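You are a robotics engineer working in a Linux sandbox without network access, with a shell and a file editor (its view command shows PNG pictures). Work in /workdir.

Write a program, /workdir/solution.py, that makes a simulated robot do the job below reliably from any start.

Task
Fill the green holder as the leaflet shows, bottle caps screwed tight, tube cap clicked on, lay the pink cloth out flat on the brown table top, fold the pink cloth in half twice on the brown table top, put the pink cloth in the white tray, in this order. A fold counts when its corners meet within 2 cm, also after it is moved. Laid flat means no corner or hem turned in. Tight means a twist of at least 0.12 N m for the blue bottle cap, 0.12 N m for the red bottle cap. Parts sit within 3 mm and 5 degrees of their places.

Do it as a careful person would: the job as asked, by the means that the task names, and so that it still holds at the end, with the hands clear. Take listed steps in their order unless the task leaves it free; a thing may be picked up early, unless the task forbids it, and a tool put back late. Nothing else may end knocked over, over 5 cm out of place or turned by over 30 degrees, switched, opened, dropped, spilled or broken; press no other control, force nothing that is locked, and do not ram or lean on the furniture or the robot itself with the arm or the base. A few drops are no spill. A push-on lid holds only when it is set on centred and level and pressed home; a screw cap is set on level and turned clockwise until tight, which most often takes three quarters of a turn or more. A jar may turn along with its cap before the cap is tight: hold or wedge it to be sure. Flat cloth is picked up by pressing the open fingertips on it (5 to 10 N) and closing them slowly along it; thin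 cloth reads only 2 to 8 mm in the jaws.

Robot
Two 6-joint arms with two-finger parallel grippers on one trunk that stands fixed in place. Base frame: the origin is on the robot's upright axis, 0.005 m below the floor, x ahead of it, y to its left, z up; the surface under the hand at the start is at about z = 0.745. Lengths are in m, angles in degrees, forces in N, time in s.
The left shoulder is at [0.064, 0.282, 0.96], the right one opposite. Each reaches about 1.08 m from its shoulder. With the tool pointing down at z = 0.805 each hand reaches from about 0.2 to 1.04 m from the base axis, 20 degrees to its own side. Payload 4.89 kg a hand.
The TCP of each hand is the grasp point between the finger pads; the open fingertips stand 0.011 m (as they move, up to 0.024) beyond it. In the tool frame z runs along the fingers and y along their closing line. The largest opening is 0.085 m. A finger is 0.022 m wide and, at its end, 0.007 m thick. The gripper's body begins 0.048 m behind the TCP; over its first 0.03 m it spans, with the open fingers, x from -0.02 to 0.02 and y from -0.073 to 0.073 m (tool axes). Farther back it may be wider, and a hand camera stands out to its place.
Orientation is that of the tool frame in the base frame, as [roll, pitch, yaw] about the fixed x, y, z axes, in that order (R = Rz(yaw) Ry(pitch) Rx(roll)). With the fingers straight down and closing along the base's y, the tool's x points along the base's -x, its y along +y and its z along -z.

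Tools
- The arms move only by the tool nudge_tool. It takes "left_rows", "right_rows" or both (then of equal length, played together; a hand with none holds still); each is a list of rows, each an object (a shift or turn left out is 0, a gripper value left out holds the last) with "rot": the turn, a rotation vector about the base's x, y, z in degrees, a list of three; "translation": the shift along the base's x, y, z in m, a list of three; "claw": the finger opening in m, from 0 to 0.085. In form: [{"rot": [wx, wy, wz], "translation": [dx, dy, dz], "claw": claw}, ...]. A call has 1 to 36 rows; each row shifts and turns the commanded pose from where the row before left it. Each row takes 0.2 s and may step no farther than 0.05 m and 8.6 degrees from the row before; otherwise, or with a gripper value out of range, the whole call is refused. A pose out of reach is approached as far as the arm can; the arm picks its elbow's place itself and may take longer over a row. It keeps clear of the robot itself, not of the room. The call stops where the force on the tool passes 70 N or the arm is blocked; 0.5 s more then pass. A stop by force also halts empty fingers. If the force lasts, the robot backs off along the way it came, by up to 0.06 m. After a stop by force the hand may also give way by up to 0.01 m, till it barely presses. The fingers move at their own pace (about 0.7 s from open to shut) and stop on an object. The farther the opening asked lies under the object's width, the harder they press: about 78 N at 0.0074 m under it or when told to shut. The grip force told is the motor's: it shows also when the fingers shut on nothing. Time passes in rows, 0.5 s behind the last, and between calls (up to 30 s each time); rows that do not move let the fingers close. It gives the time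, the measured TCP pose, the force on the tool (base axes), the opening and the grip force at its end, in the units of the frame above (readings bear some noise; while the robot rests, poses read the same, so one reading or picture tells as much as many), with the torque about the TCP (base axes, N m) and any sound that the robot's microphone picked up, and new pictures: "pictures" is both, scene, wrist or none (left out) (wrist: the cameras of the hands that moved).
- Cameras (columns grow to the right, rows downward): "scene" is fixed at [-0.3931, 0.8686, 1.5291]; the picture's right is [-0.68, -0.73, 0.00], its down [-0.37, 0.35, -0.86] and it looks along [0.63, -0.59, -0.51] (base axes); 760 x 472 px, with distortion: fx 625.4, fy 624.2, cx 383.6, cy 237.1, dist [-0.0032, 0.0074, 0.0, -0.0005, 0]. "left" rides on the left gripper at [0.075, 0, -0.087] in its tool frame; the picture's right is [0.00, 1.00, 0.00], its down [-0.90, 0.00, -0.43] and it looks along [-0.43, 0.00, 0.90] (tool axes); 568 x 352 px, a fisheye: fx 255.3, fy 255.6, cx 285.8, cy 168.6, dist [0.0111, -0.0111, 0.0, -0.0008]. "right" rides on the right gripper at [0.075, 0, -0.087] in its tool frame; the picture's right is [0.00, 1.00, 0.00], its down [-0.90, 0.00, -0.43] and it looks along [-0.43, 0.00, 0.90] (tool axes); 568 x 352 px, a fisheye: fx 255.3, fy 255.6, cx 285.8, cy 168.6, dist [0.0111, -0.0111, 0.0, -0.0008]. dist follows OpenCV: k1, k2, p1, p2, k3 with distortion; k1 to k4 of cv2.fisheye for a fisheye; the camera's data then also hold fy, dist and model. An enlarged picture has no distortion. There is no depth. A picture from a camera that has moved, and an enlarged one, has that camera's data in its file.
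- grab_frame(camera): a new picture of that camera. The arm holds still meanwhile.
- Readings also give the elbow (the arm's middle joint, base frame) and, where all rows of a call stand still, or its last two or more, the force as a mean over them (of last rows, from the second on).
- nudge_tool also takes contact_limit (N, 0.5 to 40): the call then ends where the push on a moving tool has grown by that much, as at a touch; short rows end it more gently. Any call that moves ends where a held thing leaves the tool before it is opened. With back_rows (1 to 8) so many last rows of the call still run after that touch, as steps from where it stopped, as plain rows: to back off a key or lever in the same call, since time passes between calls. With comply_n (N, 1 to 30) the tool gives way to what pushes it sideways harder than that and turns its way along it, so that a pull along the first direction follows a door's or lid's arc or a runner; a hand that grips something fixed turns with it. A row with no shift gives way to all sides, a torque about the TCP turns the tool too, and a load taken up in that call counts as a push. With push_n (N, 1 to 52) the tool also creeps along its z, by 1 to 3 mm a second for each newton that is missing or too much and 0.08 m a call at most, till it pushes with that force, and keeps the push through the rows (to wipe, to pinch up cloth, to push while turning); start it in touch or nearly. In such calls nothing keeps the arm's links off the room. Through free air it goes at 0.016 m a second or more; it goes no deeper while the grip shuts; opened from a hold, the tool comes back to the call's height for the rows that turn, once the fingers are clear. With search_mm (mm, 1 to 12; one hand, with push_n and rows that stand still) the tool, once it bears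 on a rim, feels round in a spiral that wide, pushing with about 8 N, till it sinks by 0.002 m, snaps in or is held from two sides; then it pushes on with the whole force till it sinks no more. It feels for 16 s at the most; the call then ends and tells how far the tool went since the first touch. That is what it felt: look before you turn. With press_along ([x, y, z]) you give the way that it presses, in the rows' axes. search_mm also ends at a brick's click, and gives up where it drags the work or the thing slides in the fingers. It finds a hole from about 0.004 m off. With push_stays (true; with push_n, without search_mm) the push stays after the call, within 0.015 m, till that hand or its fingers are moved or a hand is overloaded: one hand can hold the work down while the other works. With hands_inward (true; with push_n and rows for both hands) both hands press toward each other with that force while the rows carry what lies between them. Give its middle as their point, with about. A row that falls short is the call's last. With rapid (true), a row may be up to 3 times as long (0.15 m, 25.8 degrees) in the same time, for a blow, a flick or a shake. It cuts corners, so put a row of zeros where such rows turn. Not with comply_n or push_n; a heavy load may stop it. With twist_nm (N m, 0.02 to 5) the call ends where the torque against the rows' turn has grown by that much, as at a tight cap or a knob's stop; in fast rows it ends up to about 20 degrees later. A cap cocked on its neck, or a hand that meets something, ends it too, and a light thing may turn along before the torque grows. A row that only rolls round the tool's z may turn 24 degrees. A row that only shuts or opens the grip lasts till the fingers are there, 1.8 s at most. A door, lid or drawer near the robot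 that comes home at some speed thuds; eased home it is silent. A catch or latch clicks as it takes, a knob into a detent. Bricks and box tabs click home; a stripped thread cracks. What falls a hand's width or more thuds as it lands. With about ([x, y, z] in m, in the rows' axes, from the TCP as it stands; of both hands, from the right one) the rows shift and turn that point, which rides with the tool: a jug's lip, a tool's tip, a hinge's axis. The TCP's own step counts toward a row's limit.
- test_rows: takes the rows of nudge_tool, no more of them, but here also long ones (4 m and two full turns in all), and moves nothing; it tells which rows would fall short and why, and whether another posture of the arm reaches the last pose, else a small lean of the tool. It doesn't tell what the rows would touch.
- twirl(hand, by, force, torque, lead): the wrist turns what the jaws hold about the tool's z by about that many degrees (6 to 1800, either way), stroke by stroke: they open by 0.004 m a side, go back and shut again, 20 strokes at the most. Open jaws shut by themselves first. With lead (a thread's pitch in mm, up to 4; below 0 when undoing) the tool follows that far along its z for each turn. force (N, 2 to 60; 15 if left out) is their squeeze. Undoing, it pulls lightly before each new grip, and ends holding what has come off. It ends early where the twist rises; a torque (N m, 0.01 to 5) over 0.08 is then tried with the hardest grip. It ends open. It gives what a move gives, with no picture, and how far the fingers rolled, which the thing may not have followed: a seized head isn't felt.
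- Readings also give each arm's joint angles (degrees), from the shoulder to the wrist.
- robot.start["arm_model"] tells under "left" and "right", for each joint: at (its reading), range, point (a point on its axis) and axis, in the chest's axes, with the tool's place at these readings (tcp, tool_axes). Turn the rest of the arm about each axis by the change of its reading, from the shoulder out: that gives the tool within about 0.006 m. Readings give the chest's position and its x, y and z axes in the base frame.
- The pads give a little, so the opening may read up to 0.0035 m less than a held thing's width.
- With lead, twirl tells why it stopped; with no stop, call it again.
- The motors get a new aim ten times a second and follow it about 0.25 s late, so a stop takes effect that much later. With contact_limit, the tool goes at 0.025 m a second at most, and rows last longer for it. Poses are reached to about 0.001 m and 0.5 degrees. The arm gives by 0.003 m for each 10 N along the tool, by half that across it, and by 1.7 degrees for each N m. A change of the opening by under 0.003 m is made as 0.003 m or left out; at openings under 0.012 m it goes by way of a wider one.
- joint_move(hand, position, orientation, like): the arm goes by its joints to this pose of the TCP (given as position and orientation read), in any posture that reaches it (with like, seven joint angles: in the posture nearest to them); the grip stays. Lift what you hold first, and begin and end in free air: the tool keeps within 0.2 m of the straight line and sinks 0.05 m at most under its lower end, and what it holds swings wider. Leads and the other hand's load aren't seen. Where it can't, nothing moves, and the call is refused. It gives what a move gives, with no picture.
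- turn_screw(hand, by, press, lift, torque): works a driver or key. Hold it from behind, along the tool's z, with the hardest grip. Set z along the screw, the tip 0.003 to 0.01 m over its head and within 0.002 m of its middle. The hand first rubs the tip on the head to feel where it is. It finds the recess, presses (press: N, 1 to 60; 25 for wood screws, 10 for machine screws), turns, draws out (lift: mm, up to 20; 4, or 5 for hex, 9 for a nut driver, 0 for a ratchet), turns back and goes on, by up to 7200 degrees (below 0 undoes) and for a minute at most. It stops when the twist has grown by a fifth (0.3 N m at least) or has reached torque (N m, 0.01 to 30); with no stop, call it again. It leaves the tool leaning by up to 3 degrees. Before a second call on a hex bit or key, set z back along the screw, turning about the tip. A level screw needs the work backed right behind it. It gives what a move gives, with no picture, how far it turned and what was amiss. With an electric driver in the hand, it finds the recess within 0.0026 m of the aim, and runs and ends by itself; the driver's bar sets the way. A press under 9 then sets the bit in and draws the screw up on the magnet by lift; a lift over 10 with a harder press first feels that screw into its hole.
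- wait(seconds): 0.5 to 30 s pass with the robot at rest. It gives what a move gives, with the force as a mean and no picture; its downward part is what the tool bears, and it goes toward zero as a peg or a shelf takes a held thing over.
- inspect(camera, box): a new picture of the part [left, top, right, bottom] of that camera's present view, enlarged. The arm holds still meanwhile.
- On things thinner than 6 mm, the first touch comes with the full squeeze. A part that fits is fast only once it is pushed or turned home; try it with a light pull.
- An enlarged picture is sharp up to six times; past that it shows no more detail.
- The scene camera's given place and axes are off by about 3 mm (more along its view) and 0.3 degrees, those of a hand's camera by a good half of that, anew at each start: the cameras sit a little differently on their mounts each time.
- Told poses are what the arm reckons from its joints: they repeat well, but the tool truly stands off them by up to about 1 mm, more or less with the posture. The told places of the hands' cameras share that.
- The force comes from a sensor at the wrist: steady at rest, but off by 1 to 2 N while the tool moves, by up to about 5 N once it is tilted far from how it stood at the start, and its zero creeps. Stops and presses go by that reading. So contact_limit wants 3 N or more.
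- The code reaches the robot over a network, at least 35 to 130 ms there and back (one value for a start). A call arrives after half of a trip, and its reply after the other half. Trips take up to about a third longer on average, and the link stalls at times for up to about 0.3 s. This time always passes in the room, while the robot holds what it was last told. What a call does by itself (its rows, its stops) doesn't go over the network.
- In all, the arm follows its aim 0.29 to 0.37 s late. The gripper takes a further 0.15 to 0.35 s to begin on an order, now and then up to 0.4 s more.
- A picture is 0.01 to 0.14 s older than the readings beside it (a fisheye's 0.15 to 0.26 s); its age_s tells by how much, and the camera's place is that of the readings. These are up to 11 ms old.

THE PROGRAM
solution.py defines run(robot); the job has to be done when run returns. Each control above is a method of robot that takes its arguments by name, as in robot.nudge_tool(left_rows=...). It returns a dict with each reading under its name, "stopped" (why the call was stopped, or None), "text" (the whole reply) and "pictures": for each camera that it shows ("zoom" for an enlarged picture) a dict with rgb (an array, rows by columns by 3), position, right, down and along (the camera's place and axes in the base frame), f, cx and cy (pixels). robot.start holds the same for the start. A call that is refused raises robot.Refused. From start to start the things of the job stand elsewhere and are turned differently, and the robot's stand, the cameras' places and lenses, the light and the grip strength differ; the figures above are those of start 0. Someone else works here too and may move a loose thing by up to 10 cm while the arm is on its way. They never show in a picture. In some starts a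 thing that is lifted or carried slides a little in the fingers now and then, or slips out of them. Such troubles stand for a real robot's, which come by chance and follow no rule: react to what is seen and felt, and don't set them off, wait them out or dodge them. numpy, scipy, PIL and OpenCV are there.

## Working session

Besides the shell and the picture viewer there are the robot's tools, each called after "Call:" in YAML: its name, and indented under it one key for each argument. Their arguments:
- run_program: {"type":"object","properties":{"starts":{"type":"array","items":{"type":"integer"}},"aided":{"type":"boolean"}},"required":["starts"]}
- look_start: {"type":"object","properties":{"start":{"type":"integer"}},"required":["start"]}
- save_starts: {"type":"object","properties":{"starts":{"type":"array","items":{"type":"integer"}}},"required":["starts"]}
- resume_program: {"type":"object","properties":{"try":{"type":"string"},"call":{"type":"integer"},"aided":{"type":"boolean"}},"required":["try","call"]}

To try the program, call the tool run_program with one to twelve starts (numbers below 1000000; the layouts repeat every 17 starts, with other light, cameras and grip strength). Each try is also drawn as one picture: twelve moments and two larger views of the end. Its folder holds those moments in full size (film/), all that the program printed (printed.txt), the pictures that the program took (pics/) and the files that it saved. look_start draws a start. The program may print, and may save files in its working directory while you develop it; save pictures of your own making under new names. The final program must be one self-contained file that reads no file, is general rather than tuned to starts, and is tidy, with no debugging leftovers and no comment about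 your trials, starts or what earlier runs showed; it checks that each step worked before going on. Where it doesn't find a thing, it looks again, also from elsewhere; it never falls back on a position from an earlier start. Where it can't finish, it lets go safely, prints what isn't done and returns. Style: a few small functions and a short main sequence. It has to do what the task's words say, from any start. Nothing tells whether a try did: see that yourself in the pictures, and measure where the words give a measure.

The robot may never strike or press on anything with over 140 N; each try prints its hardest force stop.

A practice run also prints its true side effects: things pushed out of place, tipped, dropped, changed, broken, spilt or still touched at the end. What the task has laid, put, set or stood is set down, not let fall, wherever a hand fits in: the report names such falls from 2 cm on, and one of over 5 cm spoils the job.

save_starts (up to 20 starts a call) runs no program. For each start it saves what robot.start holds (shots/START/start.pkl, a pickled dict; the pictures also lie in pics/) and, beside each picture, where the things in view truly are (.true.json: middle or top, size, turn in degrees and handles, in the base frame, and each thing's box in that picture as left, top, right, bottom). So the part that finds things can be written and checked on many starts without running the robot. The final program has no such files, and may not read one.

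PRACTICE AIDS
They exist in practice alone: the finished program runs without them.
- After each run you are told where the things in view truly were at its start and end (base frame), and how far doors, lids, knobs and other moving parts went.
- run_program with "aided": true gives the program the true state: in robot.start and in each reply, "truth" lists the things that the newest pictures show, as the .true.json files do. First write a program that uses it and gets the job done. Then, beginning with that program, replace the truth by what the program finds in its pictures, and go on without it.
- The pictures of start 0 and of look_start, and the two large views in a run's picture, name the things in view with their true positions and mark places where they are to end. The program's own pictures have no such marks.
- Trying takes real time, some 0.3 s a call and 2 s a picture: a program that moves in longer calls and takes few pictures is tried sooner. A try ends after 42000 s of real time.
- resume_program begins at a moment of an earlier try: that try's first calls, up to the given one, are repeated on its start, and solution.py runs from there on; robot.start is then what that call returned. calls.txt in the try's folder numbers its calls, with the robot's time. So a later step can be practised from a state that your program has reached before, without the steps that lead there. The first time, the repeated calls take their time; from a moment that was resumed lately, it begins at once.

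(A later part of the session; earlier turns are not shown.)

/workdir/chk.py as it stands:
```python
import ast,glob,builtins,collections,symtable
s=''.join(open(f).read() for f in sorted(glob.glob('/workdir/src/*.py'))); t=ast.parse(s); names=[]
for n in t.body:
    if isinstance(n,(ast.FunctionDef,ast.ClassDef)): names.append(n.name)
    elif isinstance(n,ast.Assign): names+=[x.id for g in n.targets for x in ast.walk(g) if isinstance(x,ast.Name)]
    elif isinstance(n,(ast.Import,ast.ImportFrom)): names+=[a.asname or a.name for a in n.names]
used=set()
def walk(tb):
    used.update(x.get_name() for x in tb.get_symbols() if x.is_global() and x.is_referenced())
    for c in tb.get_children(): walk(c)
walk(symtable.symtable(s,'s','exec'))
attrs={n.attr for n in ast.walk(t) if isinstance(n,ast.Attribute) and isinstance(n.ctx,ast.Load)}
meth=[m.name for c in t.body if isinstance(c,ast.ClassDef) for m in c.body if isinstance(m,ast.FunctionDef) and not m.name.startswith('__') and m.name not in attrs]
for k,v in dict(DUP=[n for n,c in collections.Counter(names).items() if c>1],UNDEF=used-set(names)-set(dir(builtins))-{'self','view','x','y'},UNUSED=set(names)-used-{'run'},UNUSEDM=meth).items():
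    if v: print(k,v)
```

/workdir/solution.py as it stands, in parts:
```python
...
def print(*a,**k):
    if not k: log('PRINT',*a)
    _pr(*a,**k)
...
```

```bash
cd /workdir && cat src/*.py > solution.py && python3 -m py_compile solution.py && python3 chk.py; python3 - <<'EOF'
import ast,re
s=open('solution.py').read(); t=ast.parse(s)
names=[n.name for n in ast.walk(t) if isinstance(n,(ast.FunctionDef,ast.ClassDef))]+[x.id for n in t.body if isinstance(n,ast.Assign) for tg in n.targets for x in ast.walk(tg) if isinstance(x,ast.Name)]+[a.asname or a.name for n in t.body if isinstance(n,(ast.Import,ast.ImportFrom)) for a in n.names]
print('unused',[n for n in names if len(re.findall(r'\b'+n+r'\b',s))<2 and not n.startswith('__')])
print('longest',sorted(((n.end_lineno-n.lineno+1,n.name) for n in ast.walk(t) if isinstance(n,ast.FunctionDef)),reverse=True)[:5])
EOF
grep -n -i -E "open\(|truth|pickle|imwrite|sleep|debug|trial|print\(" solution.py; grep -n "^ *# " solution.py | cut -c1-170; cp solution.py keep/final_v2.py; cat src/30_fit.py | head -150
```

```text
UNDEF {'corners', 'z'}
unused []
longest [(30, 'spread_cloth'), (22, 'plan'), (22, 'fit'), (20, 'seek'), (20, 'find_scene')]
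1172:                print("Trying again:", trouble)
1569:            print("Trying again:", trouble)
1817:            print("Trying again:", trouble)
1833:        print(f"Stopped, because {trouble}. Not done: {'; '.join(undone)}.")
24:# ---------------------------------------------------------------- geometry
92:# ---------------------------------------------------------------- arms
237:# ---------------------------------------------------------------- pictures
239:# Hues as (log red/green, log blue/green), counted from the hue of the brown table top; shade deepens them.
336:# ---------------------------------------------------------------- fitting shapes to pictures
413:# ---------------------------------------------------------------- the hand's own shape
480:# ---------------------------------------------------------------- the things and the holder
613:# The holder's frame lies in the middle of its top, with the labelled front toward -x.
620:# The leaflet's frame lies in the middle of its foot; it leans back toward +x.
750:# ---------------------------------------------------------------- filling the holder
1180:# ---------------------------------------------------------------- the cloth's outline
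1277:# ---------------------------------------------------------------- handling the cloth
1289:# Ways of the fingertips in the table's frame, as (x, y, z) or (x, z).
1575:# ---------------------------------------------------------------- folding the cloth and putting it away
1579:# The first crease is aimed off the middle by this much at one end, since the layers creep as they pass the table's edge.
1583:# Where the first crease is laid: facing the tray, with its near end just over the table's edge.
1585:# Ways of the fingertips, as (x, z, lean of the wrists toward -x): from the crease, the strip's two ends, the tray's middle.
1591:# The same from the table's edge.
1822:# ---------------------------------------------------------------- the job


# ---------------------------------------------------------------- fitting shapes to pictures

def solid(sections, offset=(0, 0, 0)):
    """Corner points of a convex body from its sections: (z, half x, half y, corner radius), in mm."""
    c, s, _ = np.array([level(angle) for angle in np.arange(5.625, 360, 11.25)]).T
    rings = [np.c_[np.sign(c) * (a - r) + r * c, np.sign(s) * (b - r) + r * s, np.full(len(c), z)]
             for z, a, b, r in sections]
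    return np.concatenate(rings) / 1000 + offset


def shadow(view, pose, solids):
    """The pixels that the solids cover."""
    mask = np.zeros(view.shape, np.uint8)
    for corners in solids:
        hull = cv2.convexHull(np.int32(np.clip(view.pixels(pose(corners)), -4000, 4000) * 16))
        cv2.fillConvexPoly(mask, hull, 1, shift=4)
    return mask


def around(loop, spots, step):
    """Points round a closed loop, evenly spread by its spots, each with a second one a little farther on."""
    run = np.r_[0, np.cumsum(norm(spots - np.roll(spots, -1, axis=0)))]
    marks = np.arange(step / 2, run[-1] - step / 4, step)
    return np.stack([np.stack([np.interp(at, run, np.r_[axis, axis[0]]) for axis in loop.T], axis=1)
                     for at in (marks, marks + step / 4)], axis=1)


def silhouette(view, pose, solids):
    """The solids' common outline in a view, clockwise, as pairs of points in their own frame."""
    inside, pairs = cv2.erode(shadow(view, pose, solids), np.ones((5, 5), np.uint8)), []
    for corners in solids:
        spots = np.float32(view.pixels(pose(corners)))
        order = cv2.convexHull(spots, returnPoints=False)[:, 0]
        pairs.append(around(corners[order], spots[order], max(2.0, cv2.arcLength(spots[order], True) / 150)))
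    pairs = np.concatenate(pairs)
    return pairs[sample(inside, view.pixels(pose(pairs)))[:, 0] == 0]


def sample(image, spots):
    return cv2.remap(np.float32(image), *np.float32(spots).transpose(2, 0, 1), cv2.INTER_LINEAR,
                     borderMode=cv2.BORDER_REPLICATE)


def edges(view, mask, spots, normals, reach):
    """How far along each normal the mask ends at an edge of the picture; nan where it does not."""
    steps = np.arange(-reach - 3, reach + 3.01, 0.25)
    lines = spots[:, None] + normals[:, None] * steps[:, None]
    leaving = -ndimage.gaussian_filter1d(sample(mask, lines), 8, axis=1, order=1) * 20
    contrast = norm(ndimage.gaussian_filter1d(sample(np.sqrt(view.rgb), lines), 3, axis=1, order=1))
    score = (leaving > 0.5) * (abs(steps) <= reach) * contrast ** 0.5 / (1 + (steps / reach) ** 2)
    return np.where(score.max(axis=1) > 0, steps[score.argmax(axis=1)], np.nan)


def fit(view, mask, outline, pose, freedom, hidden=0, reach=0.005):
    """Shift and turn a shape till its outline lies on the mask's edges; gives the pose and the share that agrees.

    freedom tells how far it may go along (m) and about (degrees) x, y and z; hidden pixels do not count.
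    """
    scale = np.r_[freedom[:3], np.radians(freedom[3:])]
    placed = lambda u: pose.varied(u * scale)
    hidden = cv2.dilate(np.zeros(view.shape, np.uint8) | hidden, np.ones((7, 7), np.uint8))
    u, grain = np.zeros(6), norm(pose.p - view.camera.p) / view.f
    for span in np.maximum(np.array([reach, reach * 0.6, 0.0015, 0.001]) / grain, 2.5):
        pairs = outline(placed(u))
        spots = view.pixels(placed(u)(pairs))
        shown = view.holds(spots[:, 0], 4) & (sample(hidden, spots)[:, 0] == 0) if len(pairs) else []
        if np.sum(shown) < 12:
            return pose, 0.0
        points, spots = pairs[shown, 0], spots[shown]
        normals = unit(spots[:, 1] - spots[:, 0])[:, ::-1] * (1, -1)
        goals = spots[:, 0] + normals * edges(view, mask, spots[:, 0], normals, span)[:, None]
        misses = lambda u: np.sum((view.pixels(placed(u)(points)) - goals) * normals, axis=1)
        costs = lambda u: np.r_[np.nan_to_num(np.arcsinh(misses(u) / max(span / 5, 0.5))), u]
        u = least_squares(costs, u, max_nfev=12).x
    return placed(u), np.sum(abs(misses(u)) < max(1.4, 0.0009 / grain)) / max(len(points), len(pairs) / 4)


# ---------------------------------------------------------------- the hand's own shape

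def fingertip(opening):
    """How far the fingertips stand beyond the TCP."""
    return np.sqrt(0.0571 ** 2 - (opening / 2 - 0.0054) ** 2) - 0.0324


def both_fingers(sections, opening, outward):
    return [solid(sections, (0, side * (opening / 2 + outward), fingertip(opening))) for side in (1, -1)]


@functools.cache
def pads(opening):
    return both_fingers([(z, half, 3.2, 0) for z, half in ((-37, 11), (-4, 11), (-1.2, 9.8), (0, 7))], opening, 0.0032)


def fingers(opening):
    """Pads, finger backs, links and palm, in the tool frame."""
    links = [np.array([(x, side * y, z) for x in (-half, half)]) for side in (1, -1) for half, y, z in (
        (0.016, opening / 2, fingertip(opening) - 0.038), (0.016, opening / 2 + 0.014, fingertip(opening) - 0.038),
        (0.012, opening / 2 + 0.034, fingertip(opening) - 0.046), (0.014, 0.075, -0.075), (0.02, 0.01, -0.085))]
    return (pads(opening) + both_fingers([(-38, 8, 4, 0), (-13, 8, 4, 0), (-7, 5, 3, 0)], opening, 0.010)
            + [np.concatenate(links[:5]), np.concatenate(links[5:]), solid([(-100, 20, 45, 0), (-48, 20, 15, 0)])])


@functools.cache
def hand_points(opening):
    """Points spread over the whole hand with its wrist and camera, in the tool frame."""
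    rest = [solid([(-260, 45, 45, 45), (-100, 38, 38, 38)]), solid([(-125, 80, 18, 0), (-83, 80, 18, 0)], (0.022, 0, 0))]
    return np.concatenate([spread(corners) for corners in fingers(opening) + rest])


@functools.cache
def hand_tree():
    return KDTree(hand_points(OPEN))


def hand_gap(other):
    """How near the hands are, with the other one at a pose in this one's frame."""
    return hand_tree().query(other(hand_points(OPEN)), distance_upper_bound=0.02)[0].min()


def spread(corners):
    """Points all over the surface of a convex body."""
    shares = np.array([(a, b, 12 - a - b) for a in range(13) for b in range(13 - a)]) / 12
    points = (shares @ corners[ConvexHull(corners).simplices]).reshape(-1, 3)
    grid = np.clip(np.ptp(corners, axis=0).max() / 12, 0.003, 0.012)
    return np.r_[np.unique(corners, axis=0), points[np.unique(np.round(points / grid), axis=0, return_index=True)[1]]]


def calibrate(rig, hand):
    """Correct the told place of a hand's camera by where it sees its own fingertips."""
    tool, opening = rig.pose(hand), rig.width(hand)
    view = picture(rig, hand, tool(np.concatenate(pads(opening + 0.015) + pads(opening - 0.025))))

    def outline(pose):
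        pairs = silhouette(view, pose, pads(opening))
        _, aside, along = pairs[:, 0].T
        return pairs[((abs(aside) < opening / 2 + 0.003) | (along > fingertip(opening) - 0.006)) & (along > -0.015)]

    dark = view.mask("black") | view.mask("white") & (view.light < 0.1)
    seen, share = fit(view, dark, outline, tool, (0.003, 0.003, 0.003, 0, 0, 0))
    if share > 0.7:
        rig.mount[hand] = view.told.inv() @ view.camera.shifted(tool.p - seen.p)
    return share > 0.7
```

Call:
run_program:
  starts: [195,196,197,198,199,200,201,202,203,204,205,206]

```text
start 195: the program ran to its end; ended at 979 s after 405 calls; force stops 0; side effects: none; picture: runs/113_start195/film.png
truly, at the start (base frame, m): cleaner dropper bottle middle [0.732, 0.073, 0.774], turned -70.0 degrees; anti-static dropper bottle middle [0.767, 0.514, 0.774], turned -53.0 degrees; yellow dusting brush middle [0.629, 0.345, 0.74], turned 110.0 degrees; purple swab tube middle [0.772, 0.32, 0.769], turned 56.0 degrees; orange dust blower middle [0.867, 0.063, 0.779], turned -68.0 degrees; teal polishing block middle [0.673, 0.159, 0.759], turned 173.0 degrees; blue bottle cap middle [0.818, 0.45, 0.745], turned -14.0 degrees; red bottle cap middle [0.72, 0.384, 0.745], turned -108.0 degrees; white tube cap middle [0.751, 0.208, 0.741], turned 5.0 degrees; pink cloth middle [0.871, -0.081, 0.751], its own corners [[0.851, -0.015, 0.734], [0.938, -0.081, 0.738], [0.973, -0.178, 0.734], [0.787, -0.093, 0.734]], 32% lying open; brown table top top [0.953, -0.02, 0.733], turned -87.0 degrees; tray top [0.822, -0.358, 0.737], turned -87.0 degrees; white tray middle [0.822, -0.358, 0.743], turned -87.0 degrees
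truly, at the end (base frame, m): cleaner dropper bottle middle [0.871, 0.389, 0.778], turned 95.0 degrees; anti-static dropper bottle middle [0.874, 0.343, 0.778], turned 93.0 degrees; yellow dusting brush middle [0.876, 0.309, 0.795], turned 63.0 degrees; purple swab tube middle [0.877, 0.28, 0.773], turned -13.0 degrees; orange dust blower middle [0.879, 0.237, 0.783], turned -111.0 degrees; teal polishing block middle [0.881, 0.191, 0.763], turned -87.0 degrees; blue bottle cap middle [0.871, 0.389, 0.811], turned 81.0 degrees; red bottle cap middle [0.874, 0.343, 0.811], turned -20.0 degrees; white tube cap middle [0.877, 0.28, 0.807], turned -65.0 degrees; pink cloth middle [0.829, -0.347, 0.743], its own corners [[0.755, -0.284, 0.741], [0.76, -0.277, 0.745], [0.757, -0.282, 0.75], [0.753, -0.285, 0.742]], 27% lying open; brown table top top [0.953, -0.02, 0.733], turned -87.0 degrees; tray top [0.825, -0.356, 0.737], turned -86.0 degrees; white tray middle [0.825, -0.356, 0.743], turned -86.0 degrees
Trying again: the cloth has slipped out

start 196: the program ran to its end; ended at 906 s after 367 calls; force stops 0; side effects: none; picture: runs/113_start196/film.png
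truly, at the start (base frame, m): cleaner dropper bottle middle [0.747, 0.419, 0.78], turned -9.0 degrees; anti-static dropper bottle middle [0.708, -0.035, 0.78], turned -110.0 degrees; yellow dusting brush middle [0.616, 0.288, 0.747], turned 83.0 degrees; purple swab tube middle [0.669, 0.287, 0.776], turned -21.0 degrees; orange dust blower middle [0.718, 0.117, 0.786], turned 32.0 degrees; teal polishing block middle [0.606, 0.001, 0.766], turned 171.0 degrees; blue bottle cap middle [0.552, 0.187, 0.751], turned 135.0 degrees; red bottle cap middle [0.559, 0.089, 0.751], turned -127.0 degrees; white tube cap middle [0.567, 0.242, 0.748], turned 156.0 degrees; pink cloth middle [0.675, -0.144, 0.756], its own corners [[0.695, -0.084, 0.741], [0.73, -0.184, 0.743], [0.711, -0.27, 0.741], [0.617, -0.116, 0.741]], 30% lying open; brown table top top [0.806, -0.131, 0.74], turned -95.0 degrees; tray top [0.628, -0.446, 0.744], turned -95.0 degrees; white tray middle [0.628, -0.446, 0.75], turned -95.0 degrees
truly, at the end (base frame, m): cleaner dropper bottle middle [0.784, 0.286, 0.784], turned 82.0 degrees; anti-static dropper bottle middle [0.78, 0.24, 0.784], turned 83.0 degrees; yellow dusting brush middle [0.777, 0.207, 0.801], turned 54.0 degrees; purple swab tube middle [0.774, 0.177, 0.78], turned -99.0 degrees; orange dust blower middle [0.77, 0.135, 0.79], turned -33.0 degrees; teal polishing block middle [0.767, 0.088, 0.77], turned -95.0 degrees; blue bottle cap middle [0.784, 0.286, 0.818], turned -133.0 degrees; red bottle cap middle [0.78, 0.24, 0.818], turned -15.0 degrees; white tube cap middle [0.774, 0.177, 0.814], turned 64.0 degrees; pink cloth middle [0.627, -0.437, 0.751], its own corners [[0.568, -0.358, 0.752], [0.569, -0.36, 0.751],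 [0.574, -0.359, 0.75], [0.563, -0.36, 0.76]], 25% lying open; brown table top top [0.806, -0.131, 0.74], turned -95.0 degrees; tray top [0.63, -0.447, 0.744], turned -96.0 degrees; white tray middle [0.63, -0.447, 0.75], turned -96.0 degrees

start 197: the program ran to its end; ended at 774 s after 325 calls; force stops 0; side effects: none; picture: runs/113_start197/film.png
truly, at the start (base frame, m): cleaner dropper bottle middle [0.646, 0.278, 0.777], turned -122.0 degrees; anti-static dropper bottle middle [0.571, 0.332, 0.777], turned -171.0 degrees; yellow dusting brush middle [0.522, 0.293, 0.744], turned 90.0 degrees; purple swab tube middle [0.527, 0.206, 0.773], turned 81.0 degrees; orange dust blower middle [0.648, -0.017, 0.783], turned -34.0 degrees; teal polishing block middle [0.588, 0.444, 0.763], turned 143.0 degrees; blue bottle cap middle [0.576, 0.174, 0.748], turned -175.0 degrees; red bottle cap middle [0.555, 0.037, 0.748], turned -148.0 degrees; white tube cap middle [0.656, 0.124, 0.745], turned 1.0 degrees; pink cloth middle [0.658, -0.137, 0.753], its own corners [[0.667, -0.08, 0.738], [0.727, -0.158, 0.738], [0.715, -0.253, 0.738], [0.602, -0.123, 0.742]], 29% lying open; brown table top top [0.774, -0.081, 0.737], turned -93.0 degrees; tray top [0.607, -0.403, 0.741], turned -93.0 degrees; white tray middle [0.607, -0.403, 0.747], turned -93.0 degrees; wiping kit leaflet middle [0.914, 0.103, 0.869], turned -92.0 degrees
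truly, at the end (base frame, m): cleaner dropper bottle middle [0.734, 0.335, 0.781], turned -94.0 degrees; anti-static dropper bottle middle [0.732, 0.289, 0.781], turned -92.0 degrees; yellow dusting brush middle [0.731, 0.255, 0.798], turned 103.0 degrees; purple swab tube middle [0.728, 0.225, 0.777], turned 6.0 degrees; orange dust blower middle [0.727, 0.183, 0.787], turned -66.0 degrees; teal polishing block middle [0.724, 0.136, 0.767], turned 87.0 degrees; blue bottle cap middle [0.734, 0.335, 0.815], turned -76.0 degrees; red bottle cap middle [0.732, 0.289, 0.815], turned -28.0 degrees; white tube cap middle [0.728, 0.225, 0.811], turned -61.0 degrees; pink cloth middle [0.605, -0.398, 0.745], its own corners [[0.538, -0.323, 0.747], [0.544, -0.32, 0.742], [0.539, -0.327, 0.745], [0.541, -0.323, 0.745]], 26% lying open; brown table top top [0.774, -0.081, 0.737], turned -93.0 degrees; tray top [0.609, -0.403, 0.741], turned -93.0 degrees; white tray middle [0.609, -0.403, 0.747], turned -93.0 degrees
Trying again: the tube cap is no longer where it was

start 198: the program ran to its end; ended at 2023 s after 759 calls; force stops 0; side effects: none; picture: runs/113_start198/film.png
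truly, at the start (base frame, m): cleaner dropper bottle middle [0.575, 0.297, 0.771], turned 47.0 degrees; anti-static dropper bottle middle [0.669, 0.069, 0.771], turned 106.0 degrees; yellow dusting brush middle [0.49, 0.291, 0.737], turned 91.0 degrees; purple swab tube middle [0.583, 0.4, 0.766], turned -93.0 degrees; orange dust blower middle [0.547, 0.033, 0.776], turned 87.0 degrees; teal polishing block middle [0.6, 0.237, 0.756], turned -120.0 degrees; blue bottle cap middle [0.537, 0.136, 0.742], turned -5.0 degrees; red bottle cap middle [0.539, 0.199, 0.742], turned -71.0 degrees; white tube cap middle [0.464, 0.171, 0.738], turned 103.0 degrees; pink cloth middle [0.728, -0.08, 0.745], its own corners [[0.729, -0.019, 0.731], [0.794, -0.094, 0.731], [0.805, -0.187, 0.731], [0.666, -0.074, 0.733]], 31% lying open; brown table top top [0.776, -0.091, 0.73], turned -92.0 degrees; tray top [0.614, -0.415, 0.734], turned -92.0 degrees; white tray middle [0.614, -0.415, 0.74], turned -92.0 degrees; wiping kit leaflet middle [0.903, 0.245, 0.863], turned -87.0 degrees
truly, at the end (base frame, m): cleaner dropper bottle middle [0.732, 0.324, 0.775], turned 86.0 degrees; anti-static dropper bottle middle [0.73, 0.278, 0.775], turned 85.0 degrees; yellow dusting brush middle [0.728, 0.244, 0.792], turned 57.0 degrees; purple swab tube middle [0.728, 0.214, 0.771], turned 176.0 degrees; orange dust blower middle [0.727, 0.172, 0.78], turned 46.0 degrees; teal polishing block middle [0.724, 0.126, 0.76], turned -92.0 degrees; blue bottle cap middle [0.732, 0.324, 0.808], turned 93.0 degrees; red bottle cap middle [0.73, 0.278, 0.808], turned 23.0 degrees; white tube cap middle [0.728, 0.214, 0.805], turned 43.0 degrees; pink cloth middle [0.603, -0.4, 0.743],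 its own corners [[0.535, -0.334, 0.743], [0.533, -0.331, 0.744], [0.525, -0.331, 0.755], [0.544, -0.33, 0.741]], 25% lying open; brown table top top [0.776, -0.091, 0.73], turned -92.0 degrees; tray top [0.617, -0.415, 0.734], turned -92.0 degrees; white tray middle [0.617, -0.415, 0.74], turned -92.0 degrees
Trying again: the hand was stopped on its way: stopped in row 13 (left hand): the held thing left the tool; the commanded pose is now the measured one
Trying again: the cloth's layers slid apart
Trying again: the hands cannot get at the cloth
Trying again: the hands cannot get at the cloth

start 199: the program ran to its end; ended at 828 s after 334 calls; force stops 0; side effects: none; picture: runs/113_start199/film.png
truly, at the start (base frame, m): cleaner dropper bottle middle [0.769, 0.109, 0.788], turned -34.0 degrees; anti-static dropper bottle middle [0.75, 0.439, 0.788], turned 174.0 degrees; yellow dusting brush middle [0.568, 0.337, 0.754], turned 75.0 degrees; purple swab tube middle [0.714, 0.111, 0.783], turned 170.0 degrees; orange dust blower middle [0.735, 0.334, 0.793], turned -18.0 degrees; teal polishing block middle [0.599, 0.222, 0.773], turned 3.0 degrees; blue bottle cap middle [0.736, 0.19, 0.759], turned 40.0 degrees; red bottle cap middle [0.656, 0.212, 0.759], turned 46.0 degrees; white tube cap middle [0.661, 0.285, 0.755], turned -150.0 degrees; pink cloth middle [0.787, -0.061, 0.762], its own corners [[0.78, 0.01, 0.748], [0.856, -0.033, 0.748], [0.888, -0.177, 0.748], [0.653, -0.083, 0.748]], 39% lying open; brown table top top [0.887, -0.047, 0.747], turned -87.0 degrees; tray top [0.754, -0.385, 0.751], turned -87.0 degrees
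truly, at the end (base frame, m): cleaner dropper bottle middle [0.805, 0.362, 0.792], turned 92.0 degrees; anti-static dropper bottle middle [0.807, 0.315, 0.792], turned 91.0 degrees; yellow dusting brush middle [0.809, 0.281, 0.809], turned 108.0 degrees; purple swab tube middle [0.811, 0.252, 0.787], turned 117.0 degrees; orange dust blower middle [0.813, 0.209, 0.797], turned -75.0 degrees; teal polishing block middle [0.815, 0.162, 0.777], turned 93.0 degrees; blue bottle cap middle [0.805, 0.362, 0.825], turned 132.0 degrees; red bottle cap middle [0.807, 0.315, 0.825], turned -38.0 degrees; white tube cap middle [0.811, 0.252, 0.821], turned 153.0 degrees; pink cloth middle [0.747, -0.375, 0.756], its own corners [[0.678, -0.309, 0.752], [0.673, -0.305, 0.759], [0.675, -0.307, 0.757], [0.673, -0.312, 0.755]], 26% lying open; brown table top top [0.887, -0.047, 0.747], turned -87.0 degrees; tray top [0.754, -0.383, 0.751], turned -87.0 degrees; white tray middle [0.754, -0.383, 0.757], turned -87.0 degrees
Trying again: the tube cap is no longer where it was
Trying again: the hand was stopped on its way: stopped in row 8 (left hand): the held thing left the tool; the commanded pose is now the measured one

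start 200: the program ran to its end; ended at 1056 s after 421 calls; force stops 0; side effects: none; picture: runs/113_start200/film.png
truly, at the start (base frame, m): cleaner dropper bottle middle [0.604, 0.261, 0.789], turned -149.0 degrees; anti-static dropper bottle middle [0.672, 0.325, 0.789], turned -177.0 degrees; yellow dusting brush middle [0.598, 0.366, 0.756], turned 97.0 degrees; purple swab tube middle [0.551, 0.219, 0.785], turned 72.0 degrees; orange dust blower middle [0.752, 0.045, 0.795], turned 166.0 degrees; teal polishing block middle [0.63, 0.173, 0.775], turned 75.0 degrees; blue bottle cap middle [0.599, 0.01, 0.76], turned -170.0 degrees; red bottle cap middle [0.693, 0.416, 0.76], turned -81.0 degrees; white tube cap middle [0.687, 0.188, 0.757], turned -20.0 degrees; pink cloth middle [0.757, -0.096, 0.766], its own corners [[0.779, -0.035, 0.75], [0.811, -0.138, 0.753], [0.783, -0.221, 0.75], [0.697, -0.072, 0.75]], 27% lying open; brown table top top [0.813, -0.1, 0.749], turned -90.0 degrees; tray top [0.661, -0.429, 0.753], turned -90.0 degrees; white tray middle [0.661, -0.429, 0.759], turned -90.0 degrees
truly, at the end (base frame, m): cleaner dropper bottle middle [0.756, 0.313, 0.793], turned -92.0 degrees; anti-static dropper bottle middle [0.755, 0.267, 0.793], turned 88.0 degrees; yellow dusting brush middle [0.757, 0.233, 0.81], turned 58.0 degrees; purple swab tube middle [0.755, 0.203, 0.789], turned 0.0 degrees; orange dust blower middle [0.754, 0.161, 0.799], turned 121.0 degrees; teal polishing block middle [0.754, 0.114, 0.779], turned 89.0 degrees; blue bottle cap middle [0.756, 0.313, 0.827], turned -97.0 degrees; red bottle cap middle [0.755, 0.267, 0.827], turned 171.0 degrees; white tube cap middle [0.755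, 0.203, 0.823], turned 58.0 degrees; pink cloth middle [0.661, -0.418, 0.756], its own corners [[0.588, -0.349, 0.761], [0.59, -0.352, 0.757], [0.588, -0.349, 0.755], [0.598, -0.344, 0.757]], 27% lying open; brown table top top [0.813, -0.1, 0.749], turned -90.0 degrees; tray top [0.662, -0.428, 0.753], turned -90.0 degrees; white tray middle [0.662, -0.428, 0.759], turned -90.0 degrees
Trying again: the blue cap is no longer where it was

start 201: the program ran to its end; ended at 1101 s after 447 calls; force stops 0; side effects: none; picture: runs/113_start201/film.png
truly, at the start (base frame, m): cleaner dropper bottle middle [0.619, 0.508, 0.786], turned 59.0 degrees; anti-static dropper bottle middle [0.697, 0.406, 0.786], turned 92.0 degrees; yellow dusting brush middle [0.568, 0.371, 0.753], turned 107.0 degrees; purple swab tube middle [0.497, 0.381, 0.782], turned 69.0 degrees; orange dust blower middle [0.684, 0.078, 0.792], turned 140.0 degrees; teal polishing block middle [0.511, 0.284, 0.772], turned 13.0 degrees; blue bottle cap middle [0.647, 0.384, 0.757], turned 97.0 degrees; red bottle cap middle [0.618, 0.139, 0.757], turned 165.0 degrees; white tube cap middle [0.55, 0.503, 0.754], turned -125.0 degrees; pink cloth middle [0.754, 0.008, 0.762], its own corners [[0.783, 0.059, 0.747], [0.782, -0.06, 0.75], [0.778, -0.106, 0.747], [0.695, 0.048, 0.748]], 27% lying open; brown table top top [0.858, 0.023, 0.746], turned -84.0 degrees; tray top [0.743, -0.321, 0.75], turned -84.0 degrees; white tray middle [0.743, -0.321, 0.756], turned -84.0 degrees
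truly, at the end (base frame, m): cleaner dropper bottle middle [0.756, 0.427, 0.79], turned 95.0 degrees; anti-static dropper bottle middle [0.761, 0.382, 0.79], turned 93.0 degrees; yellow dusting brush middle [0.765, 0.347, 0.807], turned 50.0 degrees; purple swab tube middle [0.768, 0.318, 0.786], turned -14.0 degrees; orange dust blower middle [0.773, 0.276, 0.796], turned 102.0 degrees; teal polishing block middle [0.776, 0.229, 0.776], turned 96.0 degrees; blue bottle cap middle [0.756, 0.427, 0.824], turned 50.0 degrees; red bottle cap middle [0.761, 0.382, 0.824], turned -91.0 degrees; white tube cap middle [0.768, 0.318, 0.82], turned 137.0 degrees; pink cloth middle [0.739, -0.31, 0.755], its own corners [[0.653, -0.26, 0.76], [0.657, -0.255, 0.754], [0.659, -0.251, 0.764], [0.656, -0.259, 0.76]], 26% lying open; brown table top top [0.858, 0.023, 0.746], turned -84.0 degrees; tray top [0.743, -0.321, 0.75], turned -84.0 degrees; white tray middle [0.743, -0.321, 0.756], turned -84.0 degrees
Trying again: the hand was stopped on its way: stopped in row 10 (left hand): the held thing left the tool; the commanded pose is now the measured one
Trying again: the cloth's layers slid apart

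start 202: the program ran to its end; ended at 830 s after 344 calls; force stops 0; side effects: none; picture: runs/113_start202/film.png
truly, at the start (base frame, m): cleaner dropper bottle middle [0.697, 0.44, 0.783], turned -130.0 degrees; anti-static dropper bottle middle [0.637, 0.132, 0.783], turned 50.0 degrees; yellow dusting brush middle [0.542, 0.329, 0.749], turned 81.0 degrees; purple swab tube middle [0.717, 0.253, 0.778], turned -50.0 degrees; orange dust blower middle [0.624, 0.285, 0.788], turned -89.0 degrees; teal polishing block middle [0.563, 0.157, 0.768], turned -163.0 degrees; blue bottle cap middle [0.626, 0.462, 0.754], turned -39.0 degrees; red bottle cap middle [0.567, 0.082, 0.754], turned -19.0 degrees; white tube cap middle [0.554, 0.229, 0.75], turned 92.0 degrees; pink cloth middle [0.675, -0.071, 0.76], its own corners [[0.689, -0.005, 0.743], [0.734, -0.094, 0.743], [0.726, -0.2, 0.743], [0.613, -0.069, 0.743]], 31% lying open; brown table top top [0.803, -0.019, 0.742], turned -94.0 degrees; tray top [0.633, -0.339, 0.746], turned -94.0 degrees; white tray middle [0.633, -0.339, 0.752], turned -94.0 degrees
truly, at the end (base frame, m): cleaner dropper bottle middle [0.77, 0.398, 0.787], turned -95.0 degrees; anti-static dropper bottle middle [0.767, 0.352, 0.787], turned 88.0 degrees; yellow dusting brush middle [0.765, 0.318, 0.804], turned 56.0 degrees; purple swab tube middle [0.763, 0.287, 0.782], turned 22.0 degrees; orange dust blower middle [0.76, 0.246, 0.792], turned -32.0 degrees; teal polishing block middle [0.757, 0.198, 0.772], turned -94.0 degrees; blue bottle cap middle [0.77, 0.398, 0.82], turned 32.0 degrees; red bottle cap middle [0.767, 0.352, 0.82], turned 99.0 degrees; white tube cap middle [0.763,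 0.287, 0.816], turned 46.0 degrees; pink cloth middle [0.634, -0.328, 0.75], its own corners [[0.573, -0.251, 0.748], [0.57, -0.251, 0.753], [0.57, -0.254, 0.751], [0.569, -0.253, 0.749]], 26% lying open; brown table top top [0.803, -0.019, 0.742], turned -94.0 degrees; tray top [0.635, -0.341, 0.746], turned -94.0 degrees; white tray middle [0.635, -0.341, 0.752], turned -94.0 degrees

start 203: the program ran to its end; ended at 2561 s after 1063 calls; force stops 0; side effects: none; picture: runs/113_start203/film.png
truly, at the start (base frame, m): cleaner dropper bottle middle [0.761, 0.275, 0.79], turned -137.0 degrees; anti-static dropper bottle middle [0.808, 0.044, 0.79], turned -107.0 degrees; yellow dusting brush middle [0.712, 0.451, 0.756], turned 66.0 degrees; purple swab tube middle [0.656, 0.341, 0.785], turned 130.0 degrees; orange dust blower middle [0.789, 0.5, 0.795], turned -82.0 degrees; teal polishing block middle [0.72, 0.061, 0.775], turned -55.0 degrees; blue bottle cap middle [0.621, 0.415, 0.761], turned 4.0 degrees; red bottle cap middle [0.658, 0.096, 0.761], turned -96.0 degrees; white tube cap middle [0.721, 0.144, 0.757], turned 35.0 degrees; pink cloth middle [0.875, -0.044, 0.767], its own corners [[0.882, 0.018, 0.75], [0.942, -0.072, 0.751], [0.945, -0.146, 0.75], [0.815, -0.04, 0.75]], 29% lying open; brown table top top [0.915, -0.018, 0.75], turned -88.0 degrees; tray top [0.778, -0.353, 0.753], turned -88.0 degrees; white tray middle [0.778, -0.353, 0.759], turned -88.0 degrees
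truly, at the end (base frame, m): cleaner dropper bottle middle [0.84, 0.392, 0.794], turned -90.0 degrees; anti-static dropper bottle middle [0.841, 0.347, 0.794], turned 92.0 degrees; yellow dusting brush middle [0.843, 0.312, 0.811], turned 92.0 degrees; purple swab tube middle [0.844, 0.282, 0.79], turned 58.0 degrees; orange dust blower middle [0.846, 0.24, 0.799], turned -156.0 degrees; teal polishing block middle [0.847, 0.194, 0.779], turned -88.0 degrees; blue bottle cap middle [0.84, 0.392, 0.827], turned 75.0 degrees; red bottle cap middle [0.841, 0.347, 0.827], turned 14.0 degrees; white tube cap middle [0.844, 0.282, 0.824], turned -20.0 degrees; pink cloth middle [0.774, -0.341, 0.758], its own corners [[0.694, -0.285, 0.759], [0.695, -0.28, 0.761], [0.696, -0.281, 0.766], [0.702, -0.278, 0.754]], 26% lying open; brown table top top [0.915, -0.018, 0.75], turned -88.0 degrees; tray top [0.78, -0.353, 0.753], turned -87.0 degrees; white tray middle [0.78, -0.353, 0.759], turned -87.0 degrees
Trying again: the brush is no longer where it was
Trying again: the cloth's layers slid apart
Trying again: the hands cannot get at the cloth

start 204: the program ran to its end; ended at 839 s after 342 calls; force stops 0; side effects: none; picture: runs/113_start204/film.png
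truly, at the start (base frame, m): cleaner dropper bottle middle [0.561, 0.352, 0.786], turned 115.0 degrees; anti-static dropper bottle middle [0.578, 0.288, 0.786], turned 144.0 degrees; yellow dusting brush middle [0.502, 0.246, 0.752], turned 94.0 degrees; purple swab tube middle [0.445, 0.389, 0.781], turned -179.0 degrees; orange dust blower middle [0.478, 0.055, 0.791], turned 39.0 degrees; teal polishing block middle [0.612, 0.113, 0.771], turned -70.0 degrees; blue bottle cap middle [0.64, 0.057, 0.757], turned 42.0 degrees; red bottle cap middle [0.622, 0.224, 0.757], turned -147.0 degrees; white tube cap middle [0.551, 0.164, 0.753], turned -112.0 degrees; pink cloth middle [0.674, -0.115, 0.762], its own corners [[0.675, -0.05, 0.746], [0.745, -0.127, 0.746], [0.755, -0.22, 0.746], [0.593, -0.125, 0.746]], 31% lying open; brown table top top [0.764, -0.073, 0.745], turned -85.0 degrees; tray top [0.644, -0.415, 0.749], turned -85.0 degrees; wiping kit leaflet middle [0.933, 0.184, 0.878], turned -72.0 degrees; white tray middle [0.644, -0.415, 0.755], turned -85.0 degrees
truly, at the end (base frame, m): cleaner dropper bottle middle [0.668, 0.333, 0.79], turned 95.0 degrees; anti-static dropper bottle middle [0.672, 0.287, 0.79], turned 94.0 degrees; yellow dusting brush middle [0.675, 0.254, 0.807], turned 65.0 degrees; purple swab tube middle [0.677, 0.223, 0.785], turned 98.0 degrees; orange dust blower middle [0.681, 0.182, 0.795], turned 3.0 degrees; teal polishing block middle [0.685, 0.135, 0.775], turned -85.0 degrees; blue bottle cap middle [0.668, 0.333, 0.823], turned -17.0 degrees; red bottle cap middle [0.672, 0.287, 0.823], turned 133.0 degrees; white tube cap middle [0.677, 0.223, 0.819], turned -166.0 degrees; pink cloth middle [0.646, -0.405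, 0.754], its own corners [[0.567, -0.341, 0.754], [0.571, -0.34, 0.757], [0.575, -0.339, 0.75], [0.574, -0.34, 0.753]], 25% lying open; brown table top top [0.764, -0.073, 0.745], turned -85.0 degrees; tray top [0.647, -0.414, 0.749], turned -85.0 degrees; white tray middle [0.647, -0.414, 0.755], turned -85.0 degrees

start 205: the program ran to its end; ended at 1623 s after 638 calls; force stops 0; side effects: none; picture: runs/113_start205/film.png
truly, at the start (base frame, m): cleaner dropper bottle middle [0.771, 0.395, 0.785], turned 53.0 degrees; anti-static dropper bottle middle [0.764, 0.035, 0.785], turned 130.0 degrees; yellow dusting brush middle [0.66, 0.276, 0.752], turned 93.0 degrees; purple swab tube middle [0.85, 0.028, 0.781], turned 88.0 degrees; orange dust blower middle [0.682, -0.021, 0.791], turned 74.0 degrees; teal polishing block middle [0.735, 0.113, 0.771], turned -5.0 degrees; blue bottle cap middle [0.801, 0.093, 0.756], turned -146.0 degrees; red bottle cap middle [0.761, -0.029, 0.756], turned -161.0 degrees; white tube cap middle [0.759, 0.241, 0.753], turned -67.0 degrees; pink cloth middle [0.83, -0.057, 0.762], its own corners [[0.853, 0.005, 0.746], [0.889, -0.086, 0.746], [0.856, -0.187, 0.746], [0.777, -0.02, 0.768]], 30% lying open; brown table top top [0.911, -0.059, 0.745], turned -88.0 degrees; tray top [0.773, -0.394, 0.749], turned -88.0 degrees; white tray middle [0.773, -0.394, 0.755], turned -88.0 degrees
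truly, at the end (base frame, m): cleaner dropper bottle middle [0.837, 0.352, 0.789], turned 90.0 degrees; anti-static dropper bottle middle [0.839, 0.306, 0.789], turned 91.0 degrees; yellow dusting brush middle [0.84, 0.272, 0.806], turned 62.0 degrees; purple swab tube middle [0.841, 0.242, 0.785], turned -172.0 degrees; orange dust blower middle [0.842, 0.199, 0.795], turned 48.0 degrees; teal polishing block middle [0.844, 0.153, 0.775], turned 92.0 degrees; blue bottle cap middle [0.837, 0.352, 0.823], turned -74.0 degrees; red bottle cap middle [0.839, 0.306, 0.823], turned 137.0 degrees; white tube cap middle [0.841, 0.242, 0.819], turned -140.0 degrees; pink cloth middle [0.773, -0.382, 0.753], its own corners [[0.704, -0.314, 0.75], [0.701, -0.316, 0.758], [0.7, -0.318, 0.757], [0.697, -0.32, 0.75]], 27% lying open; brown table top top [0.911, -0.059, 0.745], turned -88.0 degrees; tray top [0.777, -0.393, 0.749], turned -88.0 degrees; white tray middle [0.777, -0.393, 0.755], turned -88.0 degrees
Trying again: the red cap was not found
Trying again: the cloth's layers slid apart
Trying again: the hands cannot get at the cloth

start 206: the program ran to its end; ended at 1145 s after 476 calls; force stops 0; side effects: none; picture: runs/113_start206/film.png
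truly, at the start (base frame, m): cleaner dropper bottle middle [0.646, 0.298, 0.785], turned -1.0 degrees; anti-static dropper bottle middle [0.573, 0.154, 0.785], turned 64.0 degrees; yellow dusting brush middle [0.688, 0.41, 0.752], turned 119.0 degrees; purple swab tube middle [0.538, 0.099, 0.781], turned 175.0 degrees; orange dust blower middle [0.638, 0.01, 0.791], turned -38.0 degrees; teal polishing block middle [0.564, 0.403, 0.771], turned -147.0 degrees; blue bottle cap middle [0.677, 0.086, 0.756], turned 100.0 degrees; red bottle cap middle [0.624, 0.195, 0.756], turned -74.0 degrees; white tube cap middle [0.635, 0.504, 0.753], turned 64.0 degrees; pink cloth middle [0.694, -0.066, 0.762], its own corners [[0.692, 0.002, 0.746], [0.77, -0.064, 0.747], [0.789, -0.159, 0.746], [0.614, -0.071, 0.746]], 33% lying open; brown table top top [0.833, -0.053, 0.745], turned -91.0 degrees; tray top [0.676, -0.379, 0.749], turned -91.0 degrees; white tray middle [0.676, -0.379, 0.755], turned -91.0 degrees
truly, at the end (base frame, m): cleaner dropper bottle middle [0.781, 0.361, 0.789], turned 86.0 degrees; anti-static dropper bottle middle [0.78, 0.316, 0.789], turned 86.0 degrees; yellow dusting brush middle [0.78, 0.281, 0.806], turned 71.0 degrees; purple swab tube middle [0.779, 0.252, 0.785], turned 117.0 degrees; orange dust blower middle [0.779, 0.209, 0.795], turned -82.0 degrees; teal polishing block middle [0.777, 0.163, 0.775], turned -91.0 degrees; blue bottle cap middle [0.781, 0.361, 0.823], turned -159.0 degrees; red bottle cap middle [0.78, 0.316, 0.823], turned 123.0 degrees; white tube cap middle [0.779, 0.252, 0.819], turned -37.0 degrees; pink cloth middle [0.679, -0.37, 0.754], its own corners [[0.614, -0.296, 0.754], [0.613, -0.302, 0.756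], [0.611, -0.299, 0.762], [0.609, -0.295, 0.752]], 26% lying open; brown table top top [0.833, -0.053, 0.745], turned -91.0 degrees; tray top [0.681, -0.38, 0.749], turned -91.0 degrees; white tray middle [0.681, -0.38, 0.755], turned -91.0 degrees
Trying again: the hand was stopped on its way: stopped in row 13 (left hand): the held thing left the tool; the commanded pose is now the measured one
```

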